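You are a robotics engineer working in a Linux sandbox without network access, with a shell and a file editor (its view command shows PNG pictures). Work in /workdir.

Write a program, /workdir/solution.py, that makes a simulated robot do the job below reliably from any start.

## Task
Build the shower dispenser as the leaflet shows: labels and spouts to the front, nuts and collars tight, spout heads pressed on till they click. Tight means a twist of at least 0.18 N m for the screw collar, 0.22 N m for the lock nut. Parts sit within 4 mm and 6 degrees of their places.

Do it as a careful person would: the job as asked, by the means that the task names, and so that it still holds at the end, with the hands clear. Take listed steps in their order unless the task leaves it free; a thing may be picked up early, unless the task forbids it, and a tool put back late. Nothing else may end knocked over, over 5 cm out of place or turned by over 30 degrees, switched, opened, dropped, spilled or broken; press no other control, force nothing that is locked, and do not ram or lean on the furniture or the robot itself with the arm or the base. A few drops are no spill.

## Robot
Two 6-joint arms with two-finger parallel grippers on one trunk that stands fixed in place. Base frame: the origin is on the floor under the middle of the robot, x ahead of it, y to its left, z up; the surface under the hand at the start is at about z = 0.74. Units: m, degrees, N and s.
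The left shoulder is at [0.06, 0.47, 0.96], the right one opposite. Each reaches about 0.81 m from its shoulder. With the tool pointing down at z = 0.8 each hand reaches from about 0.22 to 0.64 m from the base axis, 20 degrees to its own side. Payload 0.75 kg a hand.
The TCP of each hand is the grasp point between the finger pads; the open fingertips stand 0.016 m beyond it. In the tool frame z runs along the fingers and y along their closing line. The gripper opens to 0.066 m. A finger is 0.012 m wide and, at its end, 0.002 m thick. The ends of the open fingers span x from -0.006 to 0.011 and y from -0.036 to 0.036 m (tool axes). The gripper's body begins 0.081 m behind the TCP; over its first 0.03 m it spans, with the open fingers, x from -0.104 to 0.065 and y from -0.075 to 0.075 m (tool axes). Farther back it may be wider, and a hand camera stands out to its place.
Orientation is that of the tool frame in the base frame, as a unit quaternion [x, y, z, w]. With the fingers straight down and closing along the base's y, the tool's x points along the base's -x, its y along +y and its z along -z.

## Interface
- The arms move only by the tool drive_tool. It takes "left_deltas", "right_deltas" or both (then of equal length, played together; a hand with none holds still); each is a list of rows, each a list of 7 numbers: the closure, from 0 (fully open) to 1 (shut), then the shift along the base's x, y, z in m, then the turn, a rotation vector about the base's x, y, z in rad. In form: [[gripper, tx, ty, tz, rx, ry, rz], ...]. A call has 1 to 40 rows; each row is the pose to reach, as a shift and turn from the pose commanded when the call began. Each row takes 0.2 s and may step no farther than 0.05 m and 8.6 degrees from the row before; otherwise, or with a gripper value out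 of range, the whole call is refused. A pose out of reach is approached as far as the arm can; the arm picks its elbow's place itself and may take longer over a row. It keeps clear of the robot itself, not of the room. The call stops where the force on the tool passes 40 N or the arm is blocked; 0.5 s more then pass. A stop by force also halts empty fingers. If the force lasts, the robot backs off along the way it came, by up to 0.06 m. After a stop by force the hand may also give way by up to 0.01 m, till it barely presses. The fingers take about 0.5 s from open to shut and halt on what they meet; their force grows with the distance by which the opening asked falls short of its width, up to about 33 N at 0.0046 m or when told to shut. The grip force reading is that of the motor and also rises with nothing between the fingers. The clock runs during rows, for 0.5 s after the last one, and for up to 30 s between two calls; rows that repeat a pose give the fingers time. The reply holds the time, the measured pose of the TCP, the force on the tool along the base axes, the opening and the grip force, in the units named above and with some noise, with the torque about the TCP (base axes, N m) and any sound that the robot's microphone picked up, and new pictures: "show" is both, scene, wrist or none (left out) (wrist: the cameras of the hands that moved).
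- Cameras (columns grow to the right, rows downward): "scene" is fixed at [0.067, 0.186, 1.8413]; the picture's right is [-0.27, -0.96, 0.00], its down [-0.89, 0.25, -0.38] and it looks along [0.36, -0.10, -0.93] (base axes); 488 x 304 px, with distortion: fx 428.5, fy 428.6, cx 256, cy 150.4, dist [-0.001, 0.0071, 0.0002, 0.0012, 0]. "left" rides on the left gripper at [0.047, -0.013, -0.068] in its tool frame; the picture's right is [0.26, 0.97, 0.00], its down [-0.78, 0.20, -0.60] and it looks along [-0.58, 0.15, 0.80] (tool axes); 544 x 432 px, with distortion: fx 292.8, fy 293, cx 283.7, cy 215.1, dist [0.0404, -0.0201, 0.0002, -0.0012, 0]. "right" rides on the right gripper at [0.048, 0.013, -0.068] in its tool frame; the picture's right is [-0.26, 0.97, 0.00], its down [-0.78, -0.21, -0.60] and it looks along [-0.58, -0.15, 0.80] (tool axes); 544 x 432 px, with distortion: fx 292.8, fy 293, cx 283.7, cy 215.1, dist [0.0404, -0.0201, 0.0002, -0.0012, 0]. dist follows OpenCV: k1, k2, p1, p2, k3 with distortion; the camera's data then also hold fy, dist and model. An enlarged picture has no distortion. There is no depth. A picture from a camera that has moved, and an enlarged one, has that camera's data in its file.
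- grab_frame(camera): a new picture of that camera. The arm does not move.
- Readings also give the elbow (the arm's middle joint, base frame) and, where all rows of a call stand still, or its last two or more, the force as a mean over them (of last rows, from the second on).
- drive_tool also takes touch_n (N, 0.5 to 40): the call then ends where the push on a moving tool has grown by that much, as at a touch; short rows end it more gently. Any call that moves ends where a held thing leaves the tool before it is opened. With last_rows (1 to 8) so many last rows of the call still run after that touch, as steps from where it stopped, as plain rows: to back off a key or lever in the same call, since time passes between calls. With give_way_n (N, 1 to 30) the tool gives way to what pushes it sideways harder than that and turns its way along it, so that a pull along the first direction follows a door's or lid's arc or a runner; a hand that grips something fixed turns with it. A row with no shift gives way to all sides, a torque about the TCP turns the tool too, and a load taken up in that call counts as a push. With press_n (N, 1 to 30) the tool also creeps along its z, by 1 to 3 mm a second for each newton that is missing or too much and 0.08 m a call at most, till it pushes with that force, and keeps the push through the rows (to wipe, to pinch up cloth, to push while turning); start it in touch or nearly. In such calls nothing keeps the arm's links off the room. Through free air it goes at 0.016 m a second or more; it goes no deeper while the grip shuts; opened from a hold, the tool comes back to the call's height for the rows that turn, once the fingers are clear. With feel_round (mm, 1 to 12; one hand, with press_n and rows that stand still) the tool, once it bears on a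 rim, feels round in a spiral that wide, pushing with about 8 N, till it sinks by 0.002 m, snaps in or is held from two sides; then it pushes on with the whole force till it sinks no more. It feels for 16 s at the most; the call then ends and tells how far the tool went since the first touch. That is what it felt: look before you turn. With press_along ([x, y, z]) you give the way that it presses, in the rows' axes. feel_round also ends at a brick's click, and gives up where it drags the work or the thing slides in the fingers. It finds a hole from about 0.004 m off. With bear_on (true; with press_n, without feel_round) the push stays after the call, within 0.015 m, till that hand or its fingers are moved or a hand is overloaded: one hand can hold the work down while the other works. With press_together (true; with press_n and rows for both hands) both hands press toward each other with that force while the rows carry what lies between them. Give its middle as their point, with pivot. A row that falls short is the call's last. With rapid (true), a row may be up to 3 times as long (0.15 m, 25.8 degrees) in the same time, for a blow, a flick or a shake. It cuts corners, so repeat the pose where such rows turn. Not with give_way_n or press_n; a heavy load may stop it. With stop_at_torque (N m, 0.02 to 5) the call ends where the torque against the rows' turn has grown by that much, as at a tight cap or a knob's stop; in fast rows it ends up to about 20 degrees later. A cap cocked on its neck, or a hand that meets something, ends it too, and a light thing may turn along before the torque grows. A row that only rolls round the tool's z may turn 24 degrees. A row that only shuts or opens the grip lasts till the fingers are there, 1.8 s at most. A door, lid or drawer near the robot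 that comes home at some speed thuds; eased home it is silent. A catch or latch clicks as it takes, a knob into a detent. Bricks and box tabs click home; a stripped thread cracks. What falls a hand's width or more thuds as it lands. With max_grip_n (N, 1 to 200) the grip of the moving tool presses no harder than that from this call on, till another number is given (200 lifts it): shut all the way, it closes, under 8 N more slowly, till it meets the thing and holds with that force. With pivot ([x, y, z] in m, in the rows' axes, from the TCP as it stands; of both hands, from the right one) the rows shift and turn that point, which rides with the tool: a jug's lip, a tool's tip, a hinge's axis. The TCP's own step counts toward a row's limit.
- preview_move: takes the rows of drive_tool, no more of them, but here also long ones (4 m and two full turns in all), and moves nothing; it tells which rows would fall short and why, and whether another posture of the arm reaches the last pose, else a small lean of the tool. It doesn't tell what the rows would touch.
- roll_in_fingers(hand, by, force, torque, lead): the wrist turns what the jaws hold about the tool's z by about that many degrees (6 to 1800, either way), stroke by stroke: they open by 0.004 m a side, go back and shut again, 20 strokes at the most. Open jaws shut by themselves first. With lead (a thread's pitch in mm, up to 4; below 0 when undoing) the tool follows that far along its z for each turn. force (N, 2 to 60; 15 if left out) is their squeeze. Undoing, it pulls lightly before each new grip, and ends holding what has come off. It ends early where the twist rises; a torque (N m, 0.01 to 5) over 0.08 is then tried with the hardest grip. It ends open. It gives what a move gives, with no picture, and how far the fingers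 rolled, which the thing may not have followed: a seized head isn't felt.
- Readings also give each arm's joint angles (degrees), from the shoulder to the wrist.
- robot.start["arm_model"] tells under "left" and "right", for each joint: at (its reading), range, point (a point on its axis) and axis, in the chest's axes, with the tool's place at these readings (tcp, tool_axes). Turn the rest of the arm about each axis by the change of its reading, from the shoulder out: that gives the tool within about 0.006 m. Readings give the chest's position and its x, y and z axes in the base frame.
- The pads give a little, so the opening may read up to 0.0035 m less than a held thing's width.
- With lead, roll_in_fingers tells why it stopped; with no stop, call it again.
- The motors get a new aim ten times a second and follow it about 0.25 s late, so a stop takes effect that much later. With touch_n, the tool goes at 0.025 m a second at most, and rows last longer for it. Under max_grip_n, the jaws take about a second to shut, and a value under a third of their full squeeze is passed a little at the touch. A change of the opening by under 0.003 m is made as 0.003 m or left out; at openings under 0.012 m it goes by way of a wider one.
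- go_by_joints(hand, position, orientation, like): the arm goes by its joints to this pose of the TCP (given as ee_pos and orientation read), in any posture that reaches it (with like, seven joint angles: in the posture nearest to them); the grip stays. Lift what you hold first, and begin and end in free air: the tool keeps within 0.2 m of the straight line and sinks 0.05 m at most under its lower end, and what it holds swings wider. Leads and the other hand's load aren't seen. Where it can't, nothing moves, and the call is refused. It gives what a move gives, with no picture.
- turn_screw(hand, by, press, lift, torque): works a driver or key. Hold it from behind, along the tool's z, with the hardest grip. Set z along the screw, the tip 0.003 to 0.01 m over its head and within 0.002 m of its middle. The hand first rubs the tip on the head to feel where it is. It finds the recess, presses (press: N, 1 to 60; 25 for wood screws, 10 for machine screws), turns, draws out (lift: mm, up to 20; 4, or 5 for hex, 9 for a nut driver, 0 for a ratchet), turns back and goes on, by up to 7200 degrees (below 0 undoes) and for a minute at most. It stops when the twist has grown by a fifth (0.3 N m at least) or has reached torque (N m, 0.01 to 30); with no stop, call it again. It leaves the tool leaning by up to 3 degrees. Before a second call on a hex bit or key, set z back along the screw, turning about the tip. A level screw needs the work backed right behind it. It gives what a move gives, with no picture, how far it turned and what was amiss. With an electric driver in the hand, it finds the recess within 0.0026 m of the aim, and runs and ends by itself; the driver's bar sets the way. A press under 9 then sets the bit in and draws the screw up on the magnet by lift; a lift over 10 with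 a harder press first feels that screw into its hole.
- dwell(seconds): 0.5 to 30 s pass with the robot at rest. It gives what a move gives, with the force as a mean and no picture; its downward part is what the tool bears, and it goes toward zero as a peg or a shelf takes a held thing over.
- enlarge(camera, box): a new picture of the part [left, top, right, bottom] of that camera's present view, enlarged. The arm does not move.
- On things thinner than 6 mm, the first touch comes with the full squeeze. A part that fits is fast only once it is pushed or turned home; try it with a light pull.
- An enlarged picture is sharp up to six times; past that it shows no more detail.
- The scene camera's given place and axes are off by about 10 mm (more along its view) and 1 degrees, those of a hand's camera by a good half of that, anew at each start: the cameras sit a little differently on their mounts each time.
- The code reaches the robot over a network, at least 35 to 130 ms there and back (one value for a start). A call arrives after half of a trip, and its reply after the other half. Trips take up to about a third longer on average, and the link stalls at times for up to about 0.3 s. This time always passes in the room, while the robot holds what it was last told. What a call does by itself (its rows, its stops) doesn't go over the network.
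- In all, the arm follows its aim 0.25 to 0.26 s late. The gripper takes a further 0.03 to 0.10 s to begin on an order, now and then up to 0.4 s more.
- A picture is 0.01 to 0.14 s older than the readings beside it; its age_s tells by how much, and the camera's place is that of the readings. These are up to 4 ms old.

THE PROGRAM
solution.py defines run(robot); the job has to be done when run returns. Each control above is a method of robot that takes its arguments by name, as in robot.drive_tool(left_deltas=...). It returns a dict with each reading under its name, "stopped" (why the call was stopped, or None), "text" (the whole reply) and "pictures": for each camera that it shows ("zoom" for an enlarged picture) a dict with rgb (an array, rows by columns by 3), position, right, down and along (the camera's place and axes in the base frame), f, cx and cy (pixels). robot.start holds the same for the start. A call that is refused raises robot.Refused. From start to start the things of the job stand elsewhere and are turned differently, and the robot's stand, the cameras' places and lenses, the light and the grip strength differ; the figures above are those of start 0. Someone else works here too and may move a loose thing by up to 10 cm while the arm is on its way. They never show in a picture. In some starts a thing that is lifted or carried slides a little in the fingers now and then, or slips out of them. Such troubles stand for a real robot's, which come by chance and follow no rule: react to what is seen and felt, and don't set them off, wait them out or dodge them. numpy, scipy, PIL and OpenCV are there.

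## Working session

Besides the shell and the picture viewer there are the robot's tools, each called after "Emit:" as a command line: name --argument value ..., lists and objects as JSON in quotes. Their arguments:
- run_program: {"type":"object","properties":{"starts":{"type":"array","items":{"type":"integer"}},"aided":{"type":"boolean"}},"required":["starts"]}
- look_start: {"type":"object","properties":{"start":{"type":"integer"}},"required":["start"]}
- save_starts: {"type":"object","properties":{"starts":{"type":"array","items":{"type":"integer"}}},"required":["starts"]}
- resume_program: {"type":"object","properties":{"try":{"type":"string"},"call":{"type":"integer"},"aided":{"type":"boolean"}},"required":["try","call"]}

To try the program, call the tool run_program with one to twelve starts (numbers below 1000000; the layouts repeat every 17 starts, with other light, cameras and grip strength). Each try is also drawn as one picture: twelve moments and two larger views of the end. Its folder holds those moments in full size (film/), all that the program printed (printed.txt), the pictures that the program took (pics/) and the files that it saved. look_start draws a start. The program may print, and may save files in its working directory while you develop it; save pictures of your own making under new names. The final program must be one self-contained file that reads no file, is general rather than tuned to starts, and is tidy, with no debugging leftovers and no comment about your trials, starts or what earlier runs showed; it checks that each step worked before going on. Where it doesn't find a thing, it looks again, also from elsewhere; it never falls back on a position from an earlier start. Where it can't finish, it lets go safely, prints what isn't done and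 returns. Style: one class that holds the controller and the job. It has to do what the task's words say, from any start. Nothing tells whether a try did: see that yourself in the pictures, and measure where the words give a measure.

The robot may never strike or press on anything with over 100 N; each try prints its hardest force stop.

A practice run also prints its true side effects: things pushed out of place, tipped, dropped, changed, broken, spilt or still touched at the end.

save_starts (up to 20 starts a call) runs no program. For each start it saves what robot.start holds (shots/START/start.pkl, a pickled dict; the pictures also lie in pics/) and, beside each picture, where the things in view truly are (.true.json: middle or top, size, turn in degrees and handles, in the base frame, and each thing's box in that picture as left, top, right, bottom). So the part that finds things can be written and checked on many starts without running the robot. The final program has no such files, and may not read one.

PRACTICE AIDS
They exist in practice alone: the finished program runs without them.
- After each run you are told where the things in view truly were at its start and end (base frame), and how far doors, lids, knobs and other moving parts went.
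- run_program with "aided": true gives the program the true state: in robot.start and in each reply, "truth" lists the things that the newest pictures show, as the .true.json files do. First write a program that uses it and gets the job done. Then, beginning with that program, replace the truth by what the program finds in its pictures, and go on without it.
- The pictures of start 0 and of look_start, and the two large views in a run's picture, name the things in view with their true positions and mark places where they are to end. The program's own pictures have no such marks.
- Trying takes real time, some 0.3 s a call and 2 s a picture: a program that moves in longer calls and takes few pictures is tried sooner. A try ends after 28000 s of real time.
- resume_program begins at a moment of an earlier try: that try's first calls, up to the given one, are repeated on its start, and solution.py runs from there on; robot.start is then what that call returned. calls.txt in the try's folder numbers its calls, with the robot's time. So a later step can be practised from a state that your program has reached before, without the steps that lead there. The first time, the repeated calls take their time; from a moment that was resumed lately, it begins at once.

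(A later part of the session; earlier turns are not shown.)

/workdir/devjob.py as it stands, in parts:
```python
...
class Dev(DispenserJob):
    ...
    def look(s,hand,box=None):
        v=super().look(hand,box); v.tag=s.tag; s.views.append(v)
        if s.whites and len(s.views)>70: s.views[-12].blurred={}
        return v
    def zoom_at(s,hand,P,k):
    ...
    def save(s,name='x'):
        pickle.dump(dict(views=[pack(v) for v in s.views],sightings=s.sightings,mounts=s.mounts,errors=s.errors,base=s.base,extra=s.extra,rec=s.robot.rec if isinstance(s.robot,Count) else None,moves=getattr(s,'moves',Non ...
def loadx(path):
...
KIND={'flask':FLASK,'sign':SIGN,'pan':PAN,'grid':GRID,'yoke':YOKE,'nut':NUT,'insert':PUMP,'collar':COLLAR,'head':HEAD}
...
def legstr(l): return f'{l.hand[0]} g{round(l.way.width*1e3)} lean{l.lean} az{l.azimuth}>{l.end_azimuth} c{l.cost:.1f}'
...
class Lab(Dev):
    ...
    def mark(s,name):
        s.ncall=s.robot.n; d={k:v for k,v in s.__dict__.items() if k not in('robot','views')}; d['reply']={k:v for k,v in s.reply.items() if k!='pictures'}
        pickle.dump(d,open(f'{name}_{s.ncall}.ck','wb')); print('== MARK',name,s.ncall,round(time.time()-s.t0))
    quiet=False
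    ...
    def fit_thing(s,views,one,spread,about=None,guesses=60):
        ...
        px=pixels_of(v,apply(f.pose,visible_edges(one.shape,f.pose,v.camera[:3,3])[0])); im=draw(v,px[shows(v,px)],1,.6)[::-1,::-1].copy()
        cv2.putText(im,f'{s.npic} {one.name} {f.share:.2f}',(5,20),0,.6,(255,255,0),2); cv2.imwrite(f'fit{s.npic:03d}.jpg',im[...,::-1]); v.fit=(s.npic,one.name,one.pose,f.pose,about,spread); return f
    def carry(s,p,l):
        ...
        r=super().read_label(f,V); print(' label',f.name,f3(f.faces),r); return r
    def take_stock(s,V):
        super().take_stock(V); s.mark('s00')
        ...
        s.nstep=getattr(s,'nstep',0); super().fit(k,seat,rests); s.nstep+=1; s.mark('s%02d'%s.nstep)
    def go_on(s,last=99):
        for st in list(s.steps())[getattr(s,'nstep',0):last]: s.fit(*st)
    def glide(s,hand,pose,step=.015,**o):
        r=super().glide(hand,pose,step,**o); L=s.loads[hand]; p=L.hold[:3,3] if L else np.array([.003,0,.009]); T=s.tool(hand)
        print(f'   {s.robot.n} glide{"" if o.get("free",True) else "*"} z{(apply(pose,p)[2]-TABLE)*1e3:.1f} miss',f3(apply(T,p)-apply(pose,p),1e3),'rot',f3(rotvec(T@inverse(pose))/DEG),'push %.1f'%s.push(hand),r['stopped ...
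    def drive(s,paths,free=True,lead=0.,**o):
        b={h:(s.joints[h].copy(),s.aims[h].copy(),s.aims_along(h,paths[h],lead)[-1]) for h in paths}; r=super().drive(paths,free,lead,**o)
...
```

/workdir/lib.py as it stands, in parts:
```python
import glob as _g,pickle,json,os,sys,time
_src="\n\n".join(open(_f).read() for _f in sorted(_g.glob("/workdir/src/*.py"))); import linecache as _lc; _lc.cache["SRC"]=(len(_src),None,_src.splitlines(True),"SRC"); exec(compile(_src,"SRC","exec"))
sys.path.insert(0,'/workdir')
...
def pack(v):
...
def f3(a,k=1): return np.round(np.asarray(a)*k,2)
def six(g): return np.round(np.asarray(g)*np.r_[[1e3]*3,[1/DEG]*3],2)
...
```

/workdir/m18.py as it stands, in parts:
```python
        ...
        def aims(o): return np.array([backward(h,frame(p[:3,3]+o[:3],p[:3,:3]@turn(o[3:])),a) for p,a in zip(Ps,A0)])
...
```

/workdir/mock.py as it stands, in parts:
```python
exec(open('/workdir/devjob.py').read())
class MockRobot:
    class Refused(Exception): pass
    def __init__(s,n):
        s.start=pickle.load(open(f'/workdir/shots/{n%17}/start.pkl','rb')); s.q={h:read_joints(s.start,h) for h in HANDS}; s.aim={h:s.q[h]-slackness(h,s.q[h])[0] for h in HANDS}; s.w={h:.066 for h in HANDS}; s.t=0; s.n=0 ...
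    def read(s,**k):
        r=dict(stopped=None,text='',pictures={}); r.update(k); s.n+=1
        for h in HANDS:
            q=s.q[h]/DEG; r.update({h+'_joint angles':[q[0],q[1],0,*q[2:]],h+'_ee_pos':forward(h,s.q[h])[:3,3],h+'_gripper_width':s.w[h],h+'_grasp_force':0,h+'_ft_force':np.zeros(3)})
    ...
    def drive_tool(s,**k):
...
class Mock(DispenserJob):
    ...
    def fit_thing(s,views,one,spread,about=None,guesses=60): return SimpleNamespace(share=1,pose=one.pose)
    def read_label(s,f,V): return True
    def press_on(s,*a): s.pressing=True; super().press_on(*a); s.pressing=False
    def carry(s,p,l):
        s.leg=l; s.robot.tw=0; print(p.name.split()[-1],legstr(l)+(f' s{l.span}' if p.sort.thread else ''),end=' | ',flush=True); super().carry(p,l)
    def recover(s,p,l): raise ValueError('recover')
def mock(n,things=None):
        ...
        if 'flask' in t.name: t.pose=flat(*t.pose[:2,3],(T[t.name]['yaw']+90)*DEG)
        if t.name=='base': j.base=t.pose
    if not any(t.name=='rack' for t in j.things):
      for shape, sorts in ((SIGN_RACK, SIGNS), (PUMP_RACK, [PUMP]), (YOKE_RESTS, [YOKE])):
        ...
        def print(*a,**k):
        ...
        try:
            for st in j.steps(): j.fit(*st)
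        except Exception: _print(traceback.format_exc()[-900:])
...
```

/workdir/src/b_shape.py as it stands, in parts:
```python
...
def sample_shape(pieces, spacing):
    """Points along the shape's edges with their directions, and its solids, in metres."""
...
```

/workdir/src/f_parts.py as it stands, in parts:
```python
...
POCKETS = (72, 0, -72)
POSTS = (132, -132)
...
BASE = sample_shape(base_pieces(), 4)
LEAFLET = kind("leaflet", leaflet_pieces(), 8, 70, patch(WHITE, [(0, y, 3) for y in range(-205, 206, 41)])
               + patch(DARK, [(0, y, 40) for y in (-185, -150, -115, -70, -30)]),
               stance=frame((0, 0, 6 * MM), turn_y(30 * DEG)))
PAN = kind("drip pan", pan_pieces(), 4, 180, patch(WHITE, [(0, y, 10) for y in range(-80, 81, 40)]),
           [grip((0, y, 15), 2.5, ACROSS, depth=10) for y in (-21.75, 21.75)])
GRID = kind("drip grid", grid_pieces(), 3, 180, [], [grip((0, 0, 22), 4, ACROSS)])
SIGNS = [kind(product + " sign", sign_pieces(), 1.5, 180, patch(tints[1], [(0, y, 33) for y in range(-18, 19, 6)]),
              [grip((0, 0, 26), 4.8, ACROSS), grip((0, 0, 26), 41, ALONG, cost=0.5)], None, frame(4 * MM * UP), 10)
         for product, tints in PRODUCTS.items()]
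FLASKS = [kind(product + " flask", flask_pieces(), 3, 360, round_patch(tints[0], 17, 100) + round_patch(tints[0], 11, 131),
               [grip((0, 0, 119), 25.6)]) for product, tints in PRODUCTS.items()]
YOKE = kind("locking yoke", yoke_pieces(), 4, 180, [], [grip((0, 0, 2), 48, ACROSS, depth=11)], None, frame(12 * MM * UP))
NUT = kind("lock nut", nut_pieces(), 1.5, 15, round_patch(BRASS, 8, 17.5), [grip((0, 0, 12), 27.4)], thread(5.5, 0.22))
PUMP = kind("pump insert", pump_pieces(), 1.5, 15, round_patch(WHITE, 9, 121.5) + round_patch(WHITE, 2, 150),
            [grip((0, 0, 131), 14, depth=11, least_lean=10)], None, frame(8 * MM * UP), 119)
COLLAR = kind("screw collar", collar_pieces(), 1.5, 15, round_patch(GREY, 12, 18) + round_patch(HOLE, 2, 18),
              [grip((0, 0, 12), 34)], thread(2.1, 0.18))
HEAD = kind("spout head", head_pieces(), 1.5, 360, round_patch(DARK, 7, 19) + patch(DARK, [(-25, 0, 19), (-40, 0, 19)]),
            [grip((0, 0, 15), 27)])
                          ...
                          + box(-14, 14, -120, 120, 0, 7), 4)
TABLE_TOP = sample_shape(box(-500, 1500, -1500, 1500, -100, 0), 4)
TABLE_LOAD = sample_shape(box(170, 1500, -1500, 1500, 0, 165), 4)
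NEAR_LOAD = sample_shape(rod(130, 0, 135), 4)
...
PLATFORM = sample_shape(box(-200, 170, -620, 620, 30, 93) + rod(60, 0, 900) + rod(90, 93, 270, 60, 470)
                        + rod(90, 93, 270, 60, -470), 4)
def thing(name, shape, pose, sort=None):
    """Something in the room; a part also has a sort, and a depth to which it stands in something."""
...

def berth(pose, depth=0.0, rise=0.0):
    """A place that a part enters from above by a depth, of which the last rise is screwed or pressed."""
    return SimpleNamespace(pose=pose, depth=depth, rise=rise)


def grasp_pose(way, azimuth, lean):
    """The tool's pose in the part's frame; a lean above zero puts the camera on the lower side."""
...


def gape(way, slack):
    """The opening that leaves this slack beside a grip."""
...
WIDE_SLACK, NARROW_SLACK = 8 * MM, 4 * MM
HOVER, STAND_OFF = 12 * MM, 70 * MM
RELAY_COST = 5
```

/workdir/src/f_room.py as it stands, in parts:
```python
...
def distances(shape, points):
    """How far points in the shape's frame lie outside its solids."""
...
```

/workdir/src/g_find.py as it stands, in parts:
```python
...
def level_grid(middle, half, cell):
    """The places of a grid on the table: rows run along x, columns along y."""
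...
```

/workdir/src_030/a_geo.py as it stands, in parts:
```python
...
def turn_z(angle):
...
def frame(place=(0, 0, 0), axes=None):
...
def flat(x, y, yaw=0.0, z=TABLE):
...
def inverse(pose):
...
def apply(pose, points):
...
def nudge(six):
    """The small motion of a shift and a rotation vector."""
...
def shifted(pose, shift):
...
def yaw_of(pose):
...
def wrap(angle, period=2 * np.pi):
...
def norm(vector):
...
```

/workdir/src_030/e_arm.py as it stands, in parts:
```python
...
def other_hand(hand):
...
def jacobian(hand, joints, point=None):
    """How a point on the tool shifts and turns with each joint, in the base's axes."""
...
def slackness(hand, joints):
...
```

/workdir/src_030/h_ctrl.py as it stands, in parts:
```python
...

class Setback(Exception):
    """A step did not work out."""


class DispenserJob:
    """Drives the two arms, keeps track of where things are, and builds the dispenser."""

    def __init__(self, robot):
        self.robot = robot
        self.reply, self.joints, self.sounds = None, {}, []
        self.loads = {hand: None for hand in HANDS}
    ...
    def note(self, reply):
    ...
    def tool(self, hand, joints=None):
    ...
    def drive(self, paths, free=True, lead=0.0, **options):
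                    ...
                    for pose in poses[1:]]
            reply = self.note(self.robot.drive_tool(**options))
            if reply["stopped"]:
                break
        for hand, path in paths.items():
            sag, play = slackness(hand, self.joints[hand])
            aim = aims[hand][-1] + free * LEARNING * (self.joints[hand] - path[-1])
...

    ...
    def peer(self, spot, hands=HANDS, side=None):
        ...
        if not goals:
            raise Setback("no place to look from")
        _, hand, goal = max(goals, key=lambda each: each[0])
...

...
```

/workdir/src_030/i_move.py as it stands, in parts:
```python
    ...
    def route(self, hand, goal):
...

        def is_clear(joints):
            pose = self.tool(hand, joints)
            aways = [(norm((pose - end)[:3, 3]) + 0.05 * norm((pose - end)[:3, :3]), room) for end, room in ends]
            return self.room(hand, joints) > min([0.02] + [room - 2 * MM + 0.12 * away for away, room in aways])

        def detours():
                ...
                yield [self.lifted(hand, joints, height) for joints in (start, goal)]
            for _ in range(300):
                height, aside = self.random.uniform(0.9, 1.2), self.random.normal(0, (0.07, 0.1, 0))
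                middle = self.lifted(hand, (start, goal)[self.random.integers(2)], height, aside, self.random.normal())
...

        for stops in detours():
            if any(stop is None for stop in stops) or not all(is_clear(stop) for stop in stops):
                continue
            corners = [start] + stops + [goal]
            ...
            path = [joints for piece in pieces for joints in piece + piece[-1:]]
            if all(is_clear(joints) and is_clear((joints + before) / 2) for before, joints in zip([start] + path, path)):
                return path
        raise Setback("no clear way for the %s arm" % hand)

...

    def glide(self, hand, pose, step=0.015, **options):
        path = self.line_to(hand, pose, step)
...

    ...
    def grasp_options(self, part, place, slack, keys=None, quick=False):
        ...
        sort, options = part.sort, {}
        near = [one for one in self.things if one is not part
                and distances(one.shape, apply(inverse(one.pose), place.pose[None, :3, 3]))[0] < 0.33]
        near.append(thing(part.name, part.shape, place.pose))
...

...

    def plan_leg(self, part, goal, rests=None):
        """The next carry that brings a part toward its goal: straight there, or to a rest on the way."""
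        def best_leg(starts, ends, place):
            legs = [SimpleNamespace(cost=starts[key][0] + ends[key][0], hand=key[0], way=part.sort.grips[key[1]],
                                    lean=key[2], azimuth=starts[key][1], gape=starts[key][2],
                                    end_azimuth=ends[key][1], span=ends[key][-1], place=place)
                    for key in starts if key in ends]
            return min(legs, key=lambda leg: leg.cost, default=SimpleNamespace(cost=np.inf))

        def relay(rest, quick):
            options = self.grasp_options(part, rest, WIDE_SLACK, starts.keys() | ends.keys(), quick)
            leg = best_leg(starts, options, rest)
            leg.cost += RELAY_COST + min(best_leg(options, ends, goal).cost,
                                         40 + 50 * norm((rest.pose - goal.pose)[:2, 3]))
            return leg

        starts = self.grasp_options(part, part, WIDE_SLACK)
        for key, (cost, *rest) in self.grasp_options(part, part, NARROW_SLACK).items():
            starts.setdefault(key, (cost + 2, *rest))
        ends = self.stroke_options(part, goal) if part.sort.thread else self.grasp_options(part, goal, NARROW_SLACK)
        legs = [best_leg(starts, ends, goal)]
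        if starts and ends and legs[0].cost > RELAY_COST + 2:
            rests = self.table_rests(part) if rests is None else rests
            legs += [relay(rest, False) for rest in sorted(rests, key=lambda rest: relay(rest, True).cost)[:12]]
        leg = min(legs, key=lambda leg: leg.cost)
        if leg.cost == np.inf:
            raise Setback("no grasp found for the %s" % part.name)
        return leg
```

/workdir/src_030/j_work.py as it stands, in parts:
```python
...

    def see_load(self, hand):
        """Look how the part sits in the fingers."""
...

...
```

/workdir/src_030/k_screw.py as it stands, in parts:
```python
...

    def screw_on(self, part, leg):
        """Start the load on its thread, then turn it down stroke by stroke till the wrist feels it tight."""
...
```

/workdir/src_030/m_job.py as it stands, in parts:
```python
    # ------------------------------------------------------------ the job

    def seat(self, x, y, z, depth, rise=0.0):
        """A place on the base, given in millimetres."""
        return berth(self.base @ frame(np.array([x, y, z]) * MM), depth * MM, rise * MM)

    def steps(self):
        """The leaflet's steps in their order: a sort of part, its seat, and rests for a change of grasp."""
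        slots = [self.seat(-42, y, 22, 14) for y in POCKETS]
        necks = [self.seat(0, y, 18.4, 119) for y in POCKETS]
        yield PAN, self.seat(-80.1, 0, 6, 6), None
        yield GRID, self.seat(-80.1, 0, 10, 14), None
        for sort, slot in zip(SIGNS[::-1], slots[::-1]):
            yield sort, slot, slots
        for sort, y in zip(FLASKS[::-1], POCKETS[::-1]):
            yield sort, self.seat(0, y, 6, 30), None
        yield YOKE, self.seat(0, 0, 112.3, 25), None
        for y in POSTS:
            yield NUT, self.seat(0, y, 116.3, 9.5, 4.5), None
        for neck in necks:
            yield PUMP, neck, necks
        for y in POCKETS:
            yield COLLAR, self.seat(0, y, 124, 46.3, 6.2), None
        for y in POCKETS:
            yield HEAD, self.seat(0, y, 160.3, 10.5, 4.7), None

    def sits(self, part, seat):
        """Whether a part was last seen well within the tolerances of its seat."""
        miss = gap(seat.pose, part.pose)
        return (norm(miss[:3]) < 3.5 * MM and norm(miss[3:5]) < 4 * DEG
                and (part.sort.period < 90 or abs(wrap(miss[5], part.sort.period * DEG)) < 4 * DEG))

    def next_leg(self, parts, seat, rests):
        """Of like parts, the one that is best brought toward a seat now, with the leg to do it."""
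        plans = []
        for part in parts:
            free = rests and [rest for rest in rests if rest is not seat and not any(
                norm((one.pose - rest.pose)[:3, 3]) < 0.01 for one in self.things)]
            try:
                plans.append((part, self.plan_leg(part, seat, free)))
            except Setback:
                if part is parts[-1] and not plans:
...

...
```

```bash
cd /workdir && python - <<'E'
import glob
def sub(p,a,b,n=1):
    s=open(p).read(); assert s.count(a)>=1,(p,a); assert n==0 or s.count(a)==n,(p,a,s.count(a)); open(p,'w').write(s.replace(a,b))
sub('src/h_ctrl.py','''class Setback(Exception):
    """A step did not work out."""


''','')
for p in glob.glob('src/*.py')+['devjob.py']:
    s=open(p).read(); open(p,'w').write(s.replace('raise Setback','raise RuntimeError').replace('except Setback','except RuntimeError'))
sub('src/h_ctrl.py','''    """Drives the two arms, keeps track of where things are, and builds the dispenser."""
''','''    """Drives the two arms, keeps track of where things are, and builds the dispenser.

    A step that does not work out raises RuntimeError.
    """
''')
sub('src/h_ctrl.py','''            reply = self.note(self.robot.drive_tool(**options))
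''','''            try:
                reply = self.note(self.robot.drive_tool(**options))
            except self.robot.Refused as refusal:
                raise RuntimeError("a move was refused: %s" % refusal)
''')
# route
sub('src/i_move.py','''        def is_clear(joints):
            pose = self.tool(hand, joints)
            aways = [(norm((pose - end)[:3, 3]) + 0.05 * norm((pose - end)[:3, :3]), room) for end, room in ends]
            return self.room(hand, joints) > min([0.02] + [room - 2 * MM + 0.12 * away for away, room in aways])
''','''        def is_clear(joints, margin):
            pose = self.tool(hand, joints)
            aways = [(norm((pose - end)[:3, 3]) + 0.05 * norm((pose - end)[:3, :3]), room) for end, room in ends]
            return self.room(hand, joints) > min([margin] + [room - 2 * MM + 6 * margin * away for away, room in aways])
''')
sub('src/i_move.py','for _ in range(300):\n                height, aside','for _ in range(150):\n                height, aside')
sub('src/i_move.py','''        for stops in detours():
            if any(stop is None for stop in stops) or not all(is_clear(stop) for stop in stops):
''','''        for margin, stops in ((margin, stops) for margin in (0.02, 0.012, 0.006) for stops in detours()):
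            if any(stop is None for stop in stops) or not all(is_clear(stop, margin) for stop in stops):
''')
sub('src/i_move.py','''            if all(is_clear(joints) and is_clear((joints + before) / 2) for before, joints in zip([start] + path, path)):
''','''            if all(is_clear(joints, margin) and is_clear((joints + before) / 2, margin)
                   for before, joints in zip([start] + path, path)):
''')
sub('src/i_move.py','near = [one for one in self.things if one is not part\n','near = [one for one in self.things + self.unknown if one is not part\n')
s=open('src/i_move.py').read(); a=s.index('    def plan_leg')
s=s[:a]+'''    def plan_leg(self, part, goal, rests=None):
        """The next carry that brings a part toward its goal: straight there, or to a rest on the way.

        Its cost is endless where there is none.
        """
        def best_leg(starts, ends, place):
            legs = [SimpleNamespace(cost=starts[key][0] + ends[key][0], part=part, hand=key[0], place=place,
                                    way=part.sort.grips[key[1]], lean=key[2], azimuth=starts[key][1], gape=starts[key][2],
                                    end_azimuth=ends[key][1], span=ends[key][-1])
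                    for key in starts if key in ends]
            return cheapest(legs)

        def relay(rest, quick):
            options = self.grasp_options(part, rest, WIDE_SLACK, starts.keys() | ends.keys(), quick)
            leg = best_leg(starts, options, rest)
            leg.cost += RELAY_COST + min(best_leg(options, ends, goal).cost,
                                         40 + 50 * norm((rest.pose - goal.pose)[:2, 3]))
            return leg

        screwed = part.sort.thread and goal.rise
        ends = self.stroke_options(part, goal) if screwed else self.grasp_options(part, goal, NARROW_SLACK)
        if screwed and is_started(part, goal):
            return best_leg(ends, ends, goal)
        starts = self.grasp_options(part, part, WIDE_SLACK)
        for key, (cost, *rest) in self.grasp_options(part, part, NARROW_SLACK).items():
            starts.setdefault(key, (cost + 2, *rest))
        legs = [best_leg(starts, ends, goal)]
        if starts and ends and legs[0].cost > RELAY_COST + 2:
            rests = self.table_rests(part) if rests is None else rests
            legs += [relay(rest, False) for rest in sorted(rests, key=lambda rest: relay(rest, True).cost)[:12]]
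        return cheapest(legs)
'''
open('src/i_move.py','w').write(s)
sub('src/f_parts.py','''def grasp_pose(way''','''def is_started(part, seat):
    """Whether a part stands on the thread or the stem of its seat."""
    miss = gap(seat.pose, part.pose)
    return norm(miss[:2]) < 4 * MM and abs(miss[2]) < seat.rise + 3 * MM


def cheapest(legs):
    return min(legs, key=lambda leg: leg.cost, default=SimpleNamespace(cost=np.inf))


def grasp_pose(way''')
sub('src/f_parts.py','TABLE_TOP = ','ASSEMBLY = sample_shape(box(-24, 24, -148, 148, 0, 135) + box(-17, 17, -89, 89, 0, 172), 4)\nTABLE_TOP = ')
sub('src/f_parts.py','''def berth(pose, depth=0.0, rise=0.0):''','''def berth(pose, depth=0.0, rise=0.0):''')
sub('src/f_parts.py','return SimpleNamespace(pose=pose, depth=depth, rise=rise)','return SimpleNamespace(pose=pose, depth=depth, rise=rise, filled=False)')

s=open('src/j_work.py').read(); a=s.index('    def see_load')
s=s[:a]+'''    def holds(self, hand):
        load = self.loads[hand]
        return bool(load) and self.opening(hand) > load.width - 1.5 * MM

    def see_load(self, hand):
        """Look how the part sits in the fingers; it is taken to have slid only where that fits clearly better."""
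        load = self.loads[hand]
        if not self.holds(hand):
            raise RuntimeError("the %s slipped out" % load.part.name)
        is_round = len(load.way.azimuths) > 2
        play = gap(load.spot, load.grasp @ load.hold @ load.spot) * (1, 0, 1, 0, 1, is_round)
        load.hold = inverse(load.grasp) @ load.spot @ nudge(play) @ inverse(load.spot)
        view = self.look(hand)
        firm, slid = (self.fit_thing([view], load.part, [shift * MM, 0.3 * MM, shift * MM, 0.25 * DEG, tilt * DEG,
                                                         (tilt if is_round else 0.4) * DEG], load.part.pose @ load.spot, 100)
                      for shift, tilt in ((0.7, 0.8), (3.5, 4)))
        fit = slid if slid.share > firm.share + 0.06 else firm
        if fit.share > 0.3:
            load.part.pose, load.hold = fit.pose, inverse(self.tool(hand)) @ fit.pose

    # ------------------------------------------------------------ picking and placing

    def reach_for(self, leg):
        """Bring the open fingers round a part, looking at it on the way."""
        part, hand, grasp = leg.part, leg.hand, grasp_pose(leg.way, leg.azimuth, leg.lean)
        if part.shape.high[1] > 0.05:
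            self.see_resting(self.peer(part.pose[:3, 3], [hand], UP), part)
        self.set_fingers({hand: leg.gape}, max_grip_n=200)
        self.travel(hand, part.pose @ grasp @ frame((0, 0, -STAND_OFF)))
        self.see_resting(self.look(hand), part)
        self.glide(hand, part.pose @ grasp @ frame((0, 0, -0.028)))
        self.see_resting(self.look(hand), part, 2 * MM)
        self.glide(hand, part.pose @ grasp, 8 * MM)
        self.steady(hand, part.pose @ grasp, leg.way.pads, 1.2 * MM, 2)
        if gap(self.tool(hand), part.pose @ grasp)[2] > 4 * MM:
            raise RuntimeError("the fingers do not get round the %s" % part.name)

    def pick(self, leg):
        part, hand, way, grasp = leg.part, leg.hand, leg.way, grasp_pose(leg.way, leg.azimuth, leg.lean)
        self.reach_for(leg)
        self.set_fingers({hand: 0})
        width, origin = self.opening(hand), berth(part.pose, part.depth)
        if not max(0.4 * MM, way.width - 5 * MM) < width < way.width + 2.5 * MM:
            raise RuntimeError("the fingers missed the %s" % part.name)
        self.loads[hand] = SimpleNamespace(part=part, way=way, width=width, origin=origin, grasp=grasp,
                                           hold=inverse(self.tool(hand)) @ part.pose,
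                                           spot=frame(axes=turn_z(leg.azimuth * DEG)) @ frame(way.point))
        self.glide(hand, shifted(origin.pose @ grasp, (part.depth + HOVER) * UP), 8 * MM)
        self.see_load(hand)

    def tool_for(self, hand, pose, height=0.0):
        """The tool's pose that puts the load at a pose, or so far above it."""
        return shifted(pose, height * UP) @ inverse(self.loads[hand].hold)

    def lower(self, hand, pose, depth):
        """Lower the load step by step till it touches; says whether it got down to the pose."""
        part = self.loads[hand].part
        height = aim = (part.pose - pose)[2, 3]
        while aim > -12 * MM:
            aim = min(max(height - 10 * MM, -3 * MM), aim - 2 * MM)
            self.glide(hand, self.tool_for(hand, pose, aim), 3 * MM, free=False)
            height, touches = (part.pose - pose)[2, 3], self.push(hand) > 2.5
            if not self.holds(hand):
                raise RuntimeError("the %s slipped out" % part.name)
            if touches or height < 1.5 * MM:
                break
        return height < min(3.5 * MM, 0.6 * depth or 1)

    def feel_round(self, hand):
        """Let the robot feel for the way in with the load that bears on a rim."""
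        self.glide(hand, shifted(self.tool(hand), 2 * MM * UP))
        self.note(self.robot.drive_tool(press_n=5, press_along=[0, 0, -1], feel_round=4,
                                        **{hand + "_deltas": [[1, 0, 0, 0, 0, 0, 0]] * 5}))
        self.aims[hand] = self.joints[hand] - slackness(hand, self.joints[hand])[0]

    def insert(self, hand, pose, depth):
        """Bring the load from above into its place; where it sticks, feel round, then lift it and look again."""
        load = self.loads[hand]
        for _ in range(3):
            self.see_load(hand)
            above = self.tool_for(hand, pose, depth + 3 * MM)
            self.glide(hand, above, 6 * MM)
            self.steady(hand, above, load.hold[:3, 3], 0.6 * MM, 3)
            if self.lower(hand, pose, depth):
                return
            self.feel_round(hand)
            if (load.part.pose - pose)[2, 3] < min(3.5 * MM, 0.6 * depth):
                return
            self.glide(hand, shifted(self.tool(hand), (depth + HOVER - (load.part.pose - pose)[2, 3]) * UP), 8 * MM)
        raise RuntimeError("the %s does not go into its place" % load.part.name)

    def let_go(self, hand, way):
        self.loads[hand] = None
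        self.set_fingers({hand: gape(way, NARROW_SLACK)})
        self.glide(hand, self.tool(hand) @ frame((0, 0, -0.03)), 8 * MM)
        self.glide(hand, self.tool(hand) @ frame((0, 0, 0.03 - STAND_OFF)))

    def press_on(self, hand, pose):
        """Press the load down, harder and harder, until it clicks."""
        for force in range(7, 26, 3):
            if "snap" in self.sounds:
                return
            goal = self.line_to(hand, self.tool_for(hand, pose), 1)[-1]
            lead = -force * jacobian(hand, goal, pose[:3, 3])[2] / STIFFNESS
            self.drive({hand: [goal] * 3}, free=False, lead=lead)
        if "snap" not in self.sounds:
            raise RuntimeError("the %s does not click" % self.loads[hand].part.name)

    def carry(self, leg):
        """Take a part to the leg's place, fasten it there if it is to be, and look how it sits."""
        part, hand, place = leg.part, leg.hand, leg.place
        pose = place.pose @ frame(axes=turn_z((leg.end_azimuth - leg.azimuth) * DEG))
        screwed = place.rise and part.sort.thread
        self.park(other_hand(hand))
        if screwed and is_started(part, place):
            part.pose = frame(part.pose[:3, 3], pose[:3, :3])
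            self.reach_for(leg)
        else:
            self.pick(leg)
            self.travel(hand, self.tool_for(hand, pose, place.depth + HOVER))
            self.sounds.clear()
            self.insert(hand, shifted(pose, place.rise * UP), place.depth - place.rise)
        if screwed:
            self.screw_on(leg)
        elif place.rise:
            self.press_on(hand, pose)
        self.let_go(hand, leg.way)
        part.pose, part.depth = pose, place.depth
        self.see_resting(self.look(hand), part, 2 * MM, 1.5 * MM)
'''
open('src/j_work.py','w').write(s)

s=open('src/k_screw.py').read(); a=s.index('    def screw_on')
s=s[:a]+'''    def screw_on(self, leg):
        """Start a held part on its thread, then turn it down stroke by stroke till the wrist feels it tight."""
        part, hand, way, place, start = leg.part, leg.hand, leg.way, leg.place, leg.end_azimuth
        grasp, thread = grasp_pose(way, 0, leg.lean), part.sort.thread
        azimuth, height = start, (part.pose - place.pose)[2, 3]
        if self.loads[hand]:
            held = frame(axes=turn_z(-leg.azimuth * DEG)) @ inverse(self.loads[hand].hold)
            azimuth, height = start - leg.span, place.rise
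            self.twist(hand, shifted(place.pose, (place.rise - 3 * MM) * UP), held, start, azimuth)
            self.loads[hand] = None
        idle, best, seated, turned = [], 0.0, False, 0.0
        while turned < 1.6 * thread.turns + 2:
            turned += max(start - azimuth, 20) / 360
            part.pose = pose = shifted(place.pose, max(0.0, height - place.rise * turned / thread.turns) * UP)
            self.set_fingers({hand: gape(way, NARROW_SLACK)}, max_grip_n=200)
            self.twist(hand, pose, grasp, azimuth, start)
            self.steady(hand, pose @ grasp_pose(way, start, leg.lean), way.pads, (0.8 if seated else 2) * MM, 3)
            self.set_fingers({hand: 0}, max_grip_n=200 if seated else 16)
            if self.opening(hand) < way.width - 6 * MM:
                raise RuntimeError("the fingers missed the %s" % part.name)
            if seated:
                twists = [0.0]
                for azimuth in range(start - 4, start - min(leg.span, 60) - 1, -4):
                    twists.append(self.twist(hand, pose, grasp, azimuth + 4, azimuth) - np.median(idle or [0.2]))
                    if twists[-1] > thread.aim and twists[-2] > thread.enough or self.opening(hand) < way.width - 6 * MM:
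                        break
                print("   tight", np.round(twists, 2))
                held_twist = np.minimum(twists[1:], twists[:-1]).max()
                if held_twist > thread.enough and (max(twists) > thread.aim or best > thread.enough):
                    return
                best, seated = held_twist, max(twists) > 0.12
            else:
                torque = self.twist(hand, pose, grasp, start, start - leg.span, stop_at_torque=0.12)
                azimuth = yaw_of(inverse(pose) @ self.tool(hand) @ inverse(grasp)) / DEG
                azimuth = start - leg.span / 2 + wrap(azimuth - start + leg.span / 2, 360)
                seated = bool(self.reply["stopped"])
                idle += [] if seated else [torque]
                print("   run", round(start - azimuth), round(torque, 2), self.opening(hand), seated)
        raise RuntimeError("the %s does not come tight" % part.name)
'''
open('src/k_screw.py','w').write(s)

open('src/m_job.py','w').write('''    # ------------------------------------------------------------ the job

    def seat(self, x, y, z, depth, rise=0.0):
        """A place on the base, given in millimetres."""
        return berth(self.base @ frame(np.array([x, y, z]) * MM), depth * MM, rise * MM)

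    def leaflet_steps(self):
        """The leaflet's steps in their order; each lists sorts of part with their seats."""
        return [[(PAN, self.seat(-80.1, 0, 6, 6))],
                [(GRID, self.seat(-80.1, 0, 10, 14))],
                [(sort, self.seat(-42, y, 22, 14)) for sort, y in zip(SIGNS, POCKETS)][::-1],
                [(sort, self.seat(0, y, 6, 30)) for sort, y in zip(FLASKS, POCKETS)][::-1],
                [(YOKE, self.seat(0, 0, 112.3, 25))],
                [(NUT, self.seat(0, y, 116.3, 9.5, 4.5)) for y in POSTS],
                [(PUMP, self.seat(0, y, 18.4, 119)) for y in POCKETS],
                [(COLLAR, self.seat(0, y, 124, 46.3, 6.2)) for y in POCKETS],
                [(HEAD, self.seat(0, y, 160.3, 10.5, 4.7)) for y in POCKETS]]

    def sits(self, part, seat):
        """Whether a part was last seen well within the tolerances of its seat."""
        miss = gap(seat.pose, part.pose)
        return (norm(miss[:3]) < 3.5 * MM and norm(miss[3:5]) < 4 * DEG
                and (part.sort.period < 90 or abs(wrap(miss[5], part.sort.period * DEG)) < 4 * DEG))

    def tenants(self, seat):
        """The parts that stand in a seat without being done."""
        return [one for one in self.things if one.sort and not one.home and norm((one.pose - seat.pose)[:3, 3]) < 0.015]

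    def clearing_leg(self):
        """A leg that brings out a small part which the dispenser would wall in as it grows."""
        ghost, legs = thing("the dispenser to be", ASSEMBLY, self.base), []

        def room(place):
            return distances(ASSEMBLY, apply(inverse(self.base), place.pose[None, :3, 3]))[0]

        for part in self.parts(NUT, COLLAR, HEAD):
            if room(part) < 0.15 and not self.parts(YOKE)[0].home:
                self.unknown = [ghost]
                walled_in = all(option[0] > 5 for option in self.grasp_options(part, part, WIDE_SLACK).values())
                self.unknown = []
                if walled_in:
                    rests = [rest for rest in self.table_rests(part) if room(rest) > 0.15]
                    rests.sort(key=lambda rest: norm((rest.pose - part.pose)[:2, 3]))
                    legs += [self.plan_leg(part, rest, []) for rest in rests[:12:2]]
        return cheapest(legs)

    def next_leg(self, step, last):
        """The next leg for the first open seat of a step that a grasp is found for; the last part moved comes first."""
        leg = self.clearing_leg()
        for sort, seat in step:
            if leg.cost < np.inf or seat.filled:
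                continue
            rests = [rest for _, rest in step if not (rest is seat or rest.filled or self.tenants(rest))]
            parts = [part for part in self.tenants(seat) or self.things if part.sort is sort and not part.home]
            for chosen in ([part for part in parts if part is last], parts):
                if leg.cost == np.inf:
                    leg = cheapest([self.plan_leg(part, seat, rests if sort.depth else None) for part in chosen])
        if leg.cost == np.inf:
            raise RuntimeError("no grasp is found")
        return leg

    def do_step(self, step):
        """Fill a step's seats, and start over with a part where something does not work out."""
        part = None
        for _ in range(8 + 6 * len(step)):
            leg = self.next_leg(step, part)
            part = leg.part
            seated = leg.final and any(seat is leg.place for _, seat in step)
            try:
                self.carry(leg)
                if seated and part.name.endswith("flask") and part.faces[0] < 0.3:
                    self.read_label(part, [self.peer(apply(part.pose, 0.06 * UP), side=-part.pose[:3, 0])])
                part.home = leg.place.filled = seated and self.sits(part, leg.place)
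            except RuntimeError as trouble:
                print("Starting over: %s." % trouble)
                self.recover(leg)
            if all(seat.filled for _, seat in step):
                return
        raise RuntimeError("the %s could not be fitted" % part.name)

    def put_back(self, hand):
        """Return the load to where it came from."""
        load = self.loads[hand]
        self.glide(hand, shifted(self.tool(hand), HOVER * UP), 8 * MM)
        self.travel(hand, self.tool_for(hand, load.origin.pose, load.origin.depth + HOVER))
        self.insert(hand, load.origin.pose, load.origin.depth)
        self.let_go(hand, load.way)

    def recover(self, leg):
        """Free the hand and find the part anew."""
        part, hand = leg.part, leg.hand
        if self.holds(hand):
            self.put_back(hand)
        else:
            self.let_go(hand, leg.way)
        last = part.pose
        self.things = [one for one in self.things if one is not part]
        self.unknown = [thing("anything near", NEAR_LOAD, flat(*last[:2, 3]))]
        spot = np.r_[last[:2, 3], TABLE]
        views = [self.peer(spot + shift, side=UP) for shift in ((-0.07, 0, 0), (0.07, 0, 0))]
        stances = [frame((last[2, 3] - TABLE) * UP)] + ([np.eye(4)] if last[2, 3] > TABLE + 3 * MM else [])
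        self.find(part, views, level_grid(last[:2, 3], (0.16, 0.16), CELL), stances)
        if norm((part.pose - last)[:3, 3]) > 0.01:
            part.depth, part.faces = 0.0, np.zeros(4)
        self.things.append(part)
        self.unknown = []

    def build(self):
        self.take_stock(self.get_ready())
        self.steps = self.leaflet_steps()
        for step in self.steps:
            self.do_step(step)
        for hand in HANDS:
            self.park(hand)
''')
sub('src/i_move.py','part=part, hand=key[0], place=place,\n','part=part, hand=key[0], place=place, final=place is goal,\n')

s=open('devjob.py').read()
a=s.index('    def carry(s,p,l):'); b=s.index('    def read_label')
s=s[:a]+'''    def carry(s,l):
        p=l.part; s.mark('c%02d'%s.ncarry); s.ncarry+=1
        print('CARRY',p.name,legstr(l),'span',l.span if p.sort.thread else '','to',f3(gap(s.base,l.place.pose)[:3],1e3)); super().carry(l); print(' RESULT',p.name,six(gap(l.place.pose,p.pose)))
    ncarry=0
    def feel_round(s,h):
        super().feel_round(h); print('   FEEL',s.robot.n,[l for l in s.reply['text'].splitlines() if 'touch' in l or 'stopped' in l or 'felt' in l])
'''+s[b:]
a=s.index('    def take_stock(s,V)'); b=s.index('    def glide(s')
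s=s[:a]+'''    def go_on(s,last=99):
        K={k.name:k for k in list(KIND.values())+SIGNS+FLASKS+[LEAFLET]}
        s.steps=[[(K[k.name],seat) for k,seat in st] for st in s.steps]
        for st in s.steps[:last]:
            if not all(seat.filled for _,seat in st): s.do_step(st)
'''+s[b:]
s=s.replace('''        v=super().look(hand,box); v.tag=s.tag; s.views.append(v)
        if s.whites and len(s.views)>70: s.views[-12].blurred={}
''','''        v=super().look(hand,box); v.tag=s.tag; v.call=s.robot.n; v.meta={k:x for k,x in vars(v).items() if k not in('rgb','free','blurred')}; s.views.append(v.meta)
''').replace('views=[pack(v) for v in s.views]','views=s.views').replace("v.fit=(s.npic,one.name,one.pose,f.pose,about,spread)","v.meta.setdefault('fits',[]).append((s.npic,one.name,one.pose,f.pose,about,spread))")
s=s.replace("print('== MARK',name,s.ncall,round(time.time()-s.t0))","print('== MARK',name,s.ncall,'real',round(time.time()-s.t0),'cpu',round(time.process_time()),'sim',round(s.reply['t']))")
s=s.replace("if k not in('robot','views')}","if k not in('robot','views','moves')}")
open('devjob.py','w').write(s)
s=open('mock.py').read()
s=s.replace("def carry(s,p,l):\n        s.leg=l;","def carry(s,l):\n        p=l.part; s.leg=l;").replace("super().carry(p,l)","super().carry(l)").replace("def recover(s,p,l)","def recover(s,l)").replace("for st in j.steps(): j.fit(*st)","for st in j.leaflet_steps(): j.do_step(st)")
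s=s.replace("if not any(t.name=='rack' for t in j.things):","j.things=[t for t in j.things if t.name!='rack']\n    if 1:").replace("if t.name=='base': j.base=t.pose","if t.name=='base': j.base=t.pose\n        t.shape={'base':BASE,'table':TABLE_TOP,'platform':PLATFORM}.get(t.name,t.shape)")
open('mock.py','w').write(s)
open('solution.py','w').write('''exec(open('/workdir/devjob.py').read())
import traceback
def run(robot):
    j=Lab(robot)
    try: j.build(); print('DONE',j.robot.n,round(time.time()-j.t0))
    except Exception: print(traceback.format_exc())
    finally: j.save()
''')
E
cp solution.py dev_solution.py
(timeout 550 python mock.py "[31,24,29]" > v/m1.txt 2>&1 &) ; timeout 550 python mock.py "[18,32,33]"; cat v/m1.txt
```

```text
start 18
pan l g2 lean40 az90>270 c3.2 | grid l g4 lean40 az270>270 c4.0 | sign l g5 lean20 az270>270 c9.9 | sign r g5 lean10 az90>270 c1.4 | sign l g5 lean50 az270>270 c6.4 | sign l g5 lean20 az270>270 c4.2 | flask r g26 lean20 az270>270 c1.8 | flask l g26 lean50 az285>285 c4.4 | flask l g26 lean0 az30>30 c7.3 | flask r g26 lean20 az60>60 c1.8 | yoke r g48 lean0 az270>270 c0.8 | nut r g27 lean30 az135>105 c4.7 s105 | nut r g27 lean-12 az0>135 c2.8 s150 | insert r g14 lean20 az75>45 c1.4 | insert r g14 lean10 az90>45 c1.0 | insert r g14 lean10 az45>330 c1.0 | collar r g34 lean20 az60>105 c3.5 s120 | collar r g34 lean0 az300>45 c2.7 s150 | collar r g34 lean0 az45>180 c3.2 s150 | head r g27 lean-12 az195>195 c1.4 | head r g27 lean-12 az150>150 c1.1 | head r g27 lean0 az345>345 c0.8 | 
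 cpu 70 sim 1001 calls 582 pics 113

start 32
pan l g2 lean0 az270>90 c0.7 | grid l g4 lean10 az90>270 c1.2 | sign l g5 lean-25 az90>90 c2.4 | sign l g5 lean-12 az90>90 c1.4 | sign l g5 lean-12 az90>90 c1.9 | flask l g26 lean0 az330>330 c7.9 | flask l g26 lean30 az315>315 c2.3 | flask l g26 lean-40 az195>195 c2.9 | flask l g26 lean10 az0>0 c1.5 | yoke l g48 lean20 az270>270 c1.6 | nut r g27 lean-12 az0>210 c8.3 s0.0434 | nut l g27 lean0 az300>105 c2.6 s150 | nut r g27 lean0 az60>195 c2.7 s150 | insert r g14 lean50 az60>45 c4.1 | insert r g14 lean40 az105>60 c2.4 | insert r g14 lean20 az345>45 c1.6 | collar r g34 lean-12 az135>0 c8.4 s0.05 | collar l g34 lean10 az105>30 c2.8 s150 | collar r g34 lean30 az315>75 c6.4 s60 | collar r g34 lean20 az75>105 c5.0 s120 | head r g27 lean-12 az345>345 c6.5 | head l g27 lean10 az345>345 c1.0 | head r g27 lean-40 az210>210 c3.2 | head r g27 lean20 az30>30 c2.2 | 
 cpu 151 sim 1101 calls 624 pics 123

start 33
pan l g2 lean-12 az270>90 c0.9 | grid l g4 lean-12 az270>90 c1.4 | sign l g5 lean-40 az270>90 c3.8 | sign l g5 lean20 az90>270 c2.0 | sign l g5 lean10 az270>270 c1.3 | flask l g26 lean40 az300>300 c3.2 | flask l g26 lean20 az120>120 c8.0 | flask l g26 lean-25 az150>150 c2.0 | flask l g26 lean20 az150>150 c7.6 | flask l g26 lean-12 az165>165 c1.5 | yoke r g48 lean20 az90>90 c1.9 | nut r g27 lean0 az60>210 c9.0 s0.0434 | nut l g27 lean20 az180>30 c3.5 s150 | nut r g27 lean10 az255>150 c2.8 s150 | insert r g14 lean40 az60>45 c2.6 | insert r g14 lean30 az60>45 c1.8 | insert r g14 lean20 az30>45 c1.3 | collar r g34 lean-25 az120>210 c9.9 s0.05 | collar l g34 lean20 az90>15 c3.6 s120 | collar r g34 lean30 az75>105 c4.4 s120 | collar r g34 lean20 az0>120 c4.1 s150 | head r g27 lean-40 az195>195 c2.7 | head r g27 lean-25 az195>195 c1.5 |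 head r g27 lean10 az30>30 c1.2 | 
 cpu 123 sim 1101 calls 621 pics 123

start 31
collar r g34 lean10 az150>195 c1.5 s0.042 | pan l g2 lean-12 az270>90 c1.1 | grid l g4 lean10 az270>270 c3.7 | sign l g5 lean10 az270>270 c7.0 | sign r g5 lean10 az90>270 c1.4 | sign l g5 lean30 az90>270 c2.6 | sign l g5 lean10 az270>270 c1.3 | flask l g26 lean20 az120>120 c7.7 | flask r g26 lean20 az150>150 c1.8 | flask l g26 lean30 az315>315 c2.2 | flask l g26 lean-25 az195>195 c2.8 | yoke r g48 lean0 az270>270 c1.7 | nut r g27 lean30 az180>90 c5.4 s75 | nut r g27 lean-12 az45>75 c2.7 s150 | insert r g14 lean20 az315>45 c1.6 | insert r g14 lean10 az270>45 c1.0 | insert r g14 lean10 az120>135 c1.0 | collar r g34 lean20 az285>105 c3.9 s105 | collar r g34 lean0 az285>45 c2.7 s150 | collar r g34 lean10 az150>45 c2.8 s150 | head r g27 lean20 az15>15 c1.3 | head r g27 lean10 az345>345 c1.1 | head r g27 lean0 az30>30 c0.9 | 
 cpu 65 sim 1034 calls 603 pics 118

start 24
pan l g2 lean-12 az270>90 c0.9 | grid l g4 lean-12 az270>90 c1.4 | sign l g5 lean-40 az90>90 c3.9 | sign l g5 lean20 az90>270 c2.0 | sign l g5 lean10 az90>270 c1.3 | flask l g26 lean10 az105>105 c8.2 | flask r g26 lean30 az120>120 c2.5 | flask l g26 lean-40 az180>180 c3.2 | flask l g26 lean-12 az90>90 c1.8 | yoke r g48 lean20 az90>90 c2.1 | nut r g27 lean0 az60>180 c8.7 s0.0434 | nut l g27 lean20 az225>30 c3.2 s150 | nut r g27 lean0 az45>75 c2.7 s150 | insert r g14 lean40 az330>45 c2.6 | insert r g14 lean30 az330>45 c1.8 | insert r g14 lean20 az15>30 c1.3 | collar r g34 lean20 az90>300 c9.8 s0.05 | collar l g34 lean20 az225>15 c3.7 s120 | collar r g34 lean30 az60>105 c4.6 s105 | collar r g34 lean10 az255>120 c3.0 s150 | head r g27 lean40 az15>15 c3.0 | head r g27 lean20 az30>30 c2.9 | head r g27 lean30 az330>330 c2.9 | 
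 cpu 119 sim 1065 calls 604 pics 118

start 29
pan l g2 lean-12 az90>90 c0.8 | grid l g4 lean-12 az270>90 c1.4 | sign l g5 lean-40 az90>90 c3.9 | sign l g5 lean20 az270>270 c2.0 | sign l g5 lean0 az270>90 c1.7 | flask l g26 lean-40 az150>150 c3.2 | Starting over: no clear way for the left arm.
nd, self.tool_for(hand, pose, place.depth + HOVER))
    ~~~~~~~~~~~^^^^^^^^^^^^^^^^^^^^^^^^^^^^^^^^^^^^^^^^^^^^^^^^^^^^^^
  File "SRC", line 1311, in travel
    if self.drive({hand: self.route(hand, goal)})["stopped"]:
                         ~~~~~~~~~~^^^^^^^^^^^^
  File "SRC", line 1304, in route
    raise RuntimeError("no clear way for the %s arm" % hand)
RuntimeError: no clear way for the left arm

During handling of the above exception, another exception occurred:

Traceback (most recent call last):
  File "/workdir/mock.py", line 60, in <module>
    for st in j.leaflet_steps(): j.do_step(st)
                                 ~~~~~~~~~^^^^
  File "SRC", line 1804, in do_step
    self.recover(leg)
    ~~~~~~~~~~~~^^^^^
  File "/workdir/mock.py", line 36, in recover
    def recover(s,l): raise ValueError('recover')
                      ^^^^^^^^^^^^^^^^^^^^^^^^^^^
ValueError: recover


 cpu 11 sim 154 calls 104 pics 30
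```

```bash
cd /workdir && cat > t34.py <<'E'
exec(open('/workdir/mock.py').read().split("if __name__")[0])
j=mock(29)
R0=DispenserJob.route
def route(s,h,goal):
    try: return R0(s,h,goal)
    except RuntimeError:
        print('\n',f3(s.joints[h]/DEG),f3(goal/DEG),s.room(h,s.joints[h]),s.room(h,goal),f3(s.tool(h)[:3,3]),f3(s.tool(h,goal)[:3,3]),yaw_of(s.tool(h,goal)@inverse(s.tool(h)))/DEG)
        for H in np.arange(.88,1.16,.04):
            a,b=s.lifted(h,s.joints[h],H),s.lifted(h,goal,H)
            if a is None or b is None: print(H,a,b); continue
            P=[s.stretch(h,*p) for p in ((s.joints[h],a),(a,b),(b,goal))]
            print(round(H,2),f3(a/DEG),f3(b/DEG),[None if p is None else round(min(s.room(h,q) for q in p)*1e3) for p in P])
        sys.exit()
DispenserJob.route=route
for st in j.leaflet_steps(): j.do_step(st)
E
python t34.py
```

```text
pan l g2 lean-12 az90>90 c0.8 | grid l g4 lean-12 az270>90 c1.4 | sign l g5 lean-40 az90>90 c3.9 | sign l g5 lean20 az270>270 c2.0 | sign l g5 lean0 az270>90 c1.7 | flask l g26 lean-40 az150>150 c3.2 | 
 [-10.92  54.24  46.92  40.2   67.34  99.86] [  50.35   51.08   46.05  -18.63   46.36 -150.45] 0.012013185549354991 0.012956803831171253 [0.69 0.47 0.88] [ 0.53 -0.03  0.91] 27.733292224149327
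0.88 [-10.92  53.99  46.62  40.05  67.76 100.25] [  50.35   51.08   46.05  -18.63   46.36 -150.45] [16, -23, 13]
0.92 [-10.92  52.19  42.38  38.67  72.43 104.32] [  50.35   50.78   45.07  -18.25   47.57 -151.  ] [25, -23, 13]
0.96 [-10.92  51.94  35.2   37.47  78.28 109.05] [  50.35   50.19   38.54  -16.53   54.36 -153.74] [25, -15, 13]
1.0 [-11.11  49.04  33.04  36.99  82.42 112.  ] [  50.35   52.38   26.67  -14.95   63.69 -156.8 ] [25, None, 13]
1.04 [-11.31  48.04  27.16  36.7   88.06 115.99] [  50.49   45.5    31.95  -14.84   65.26 -157.11] [25, None, 13]
1.08 [-11.73  43.21  28.32  36.81  91.24 117.86] [  50.64   40.67   33.03  -14.54   68.94 -157.99] [25, None, 13]
1.12 [-12.18  40.68  24.84  37.19  96.28 121.15] [  50.8    37.58   30.59  -14.18   74.33 -159.28] [25, None, 13]
```

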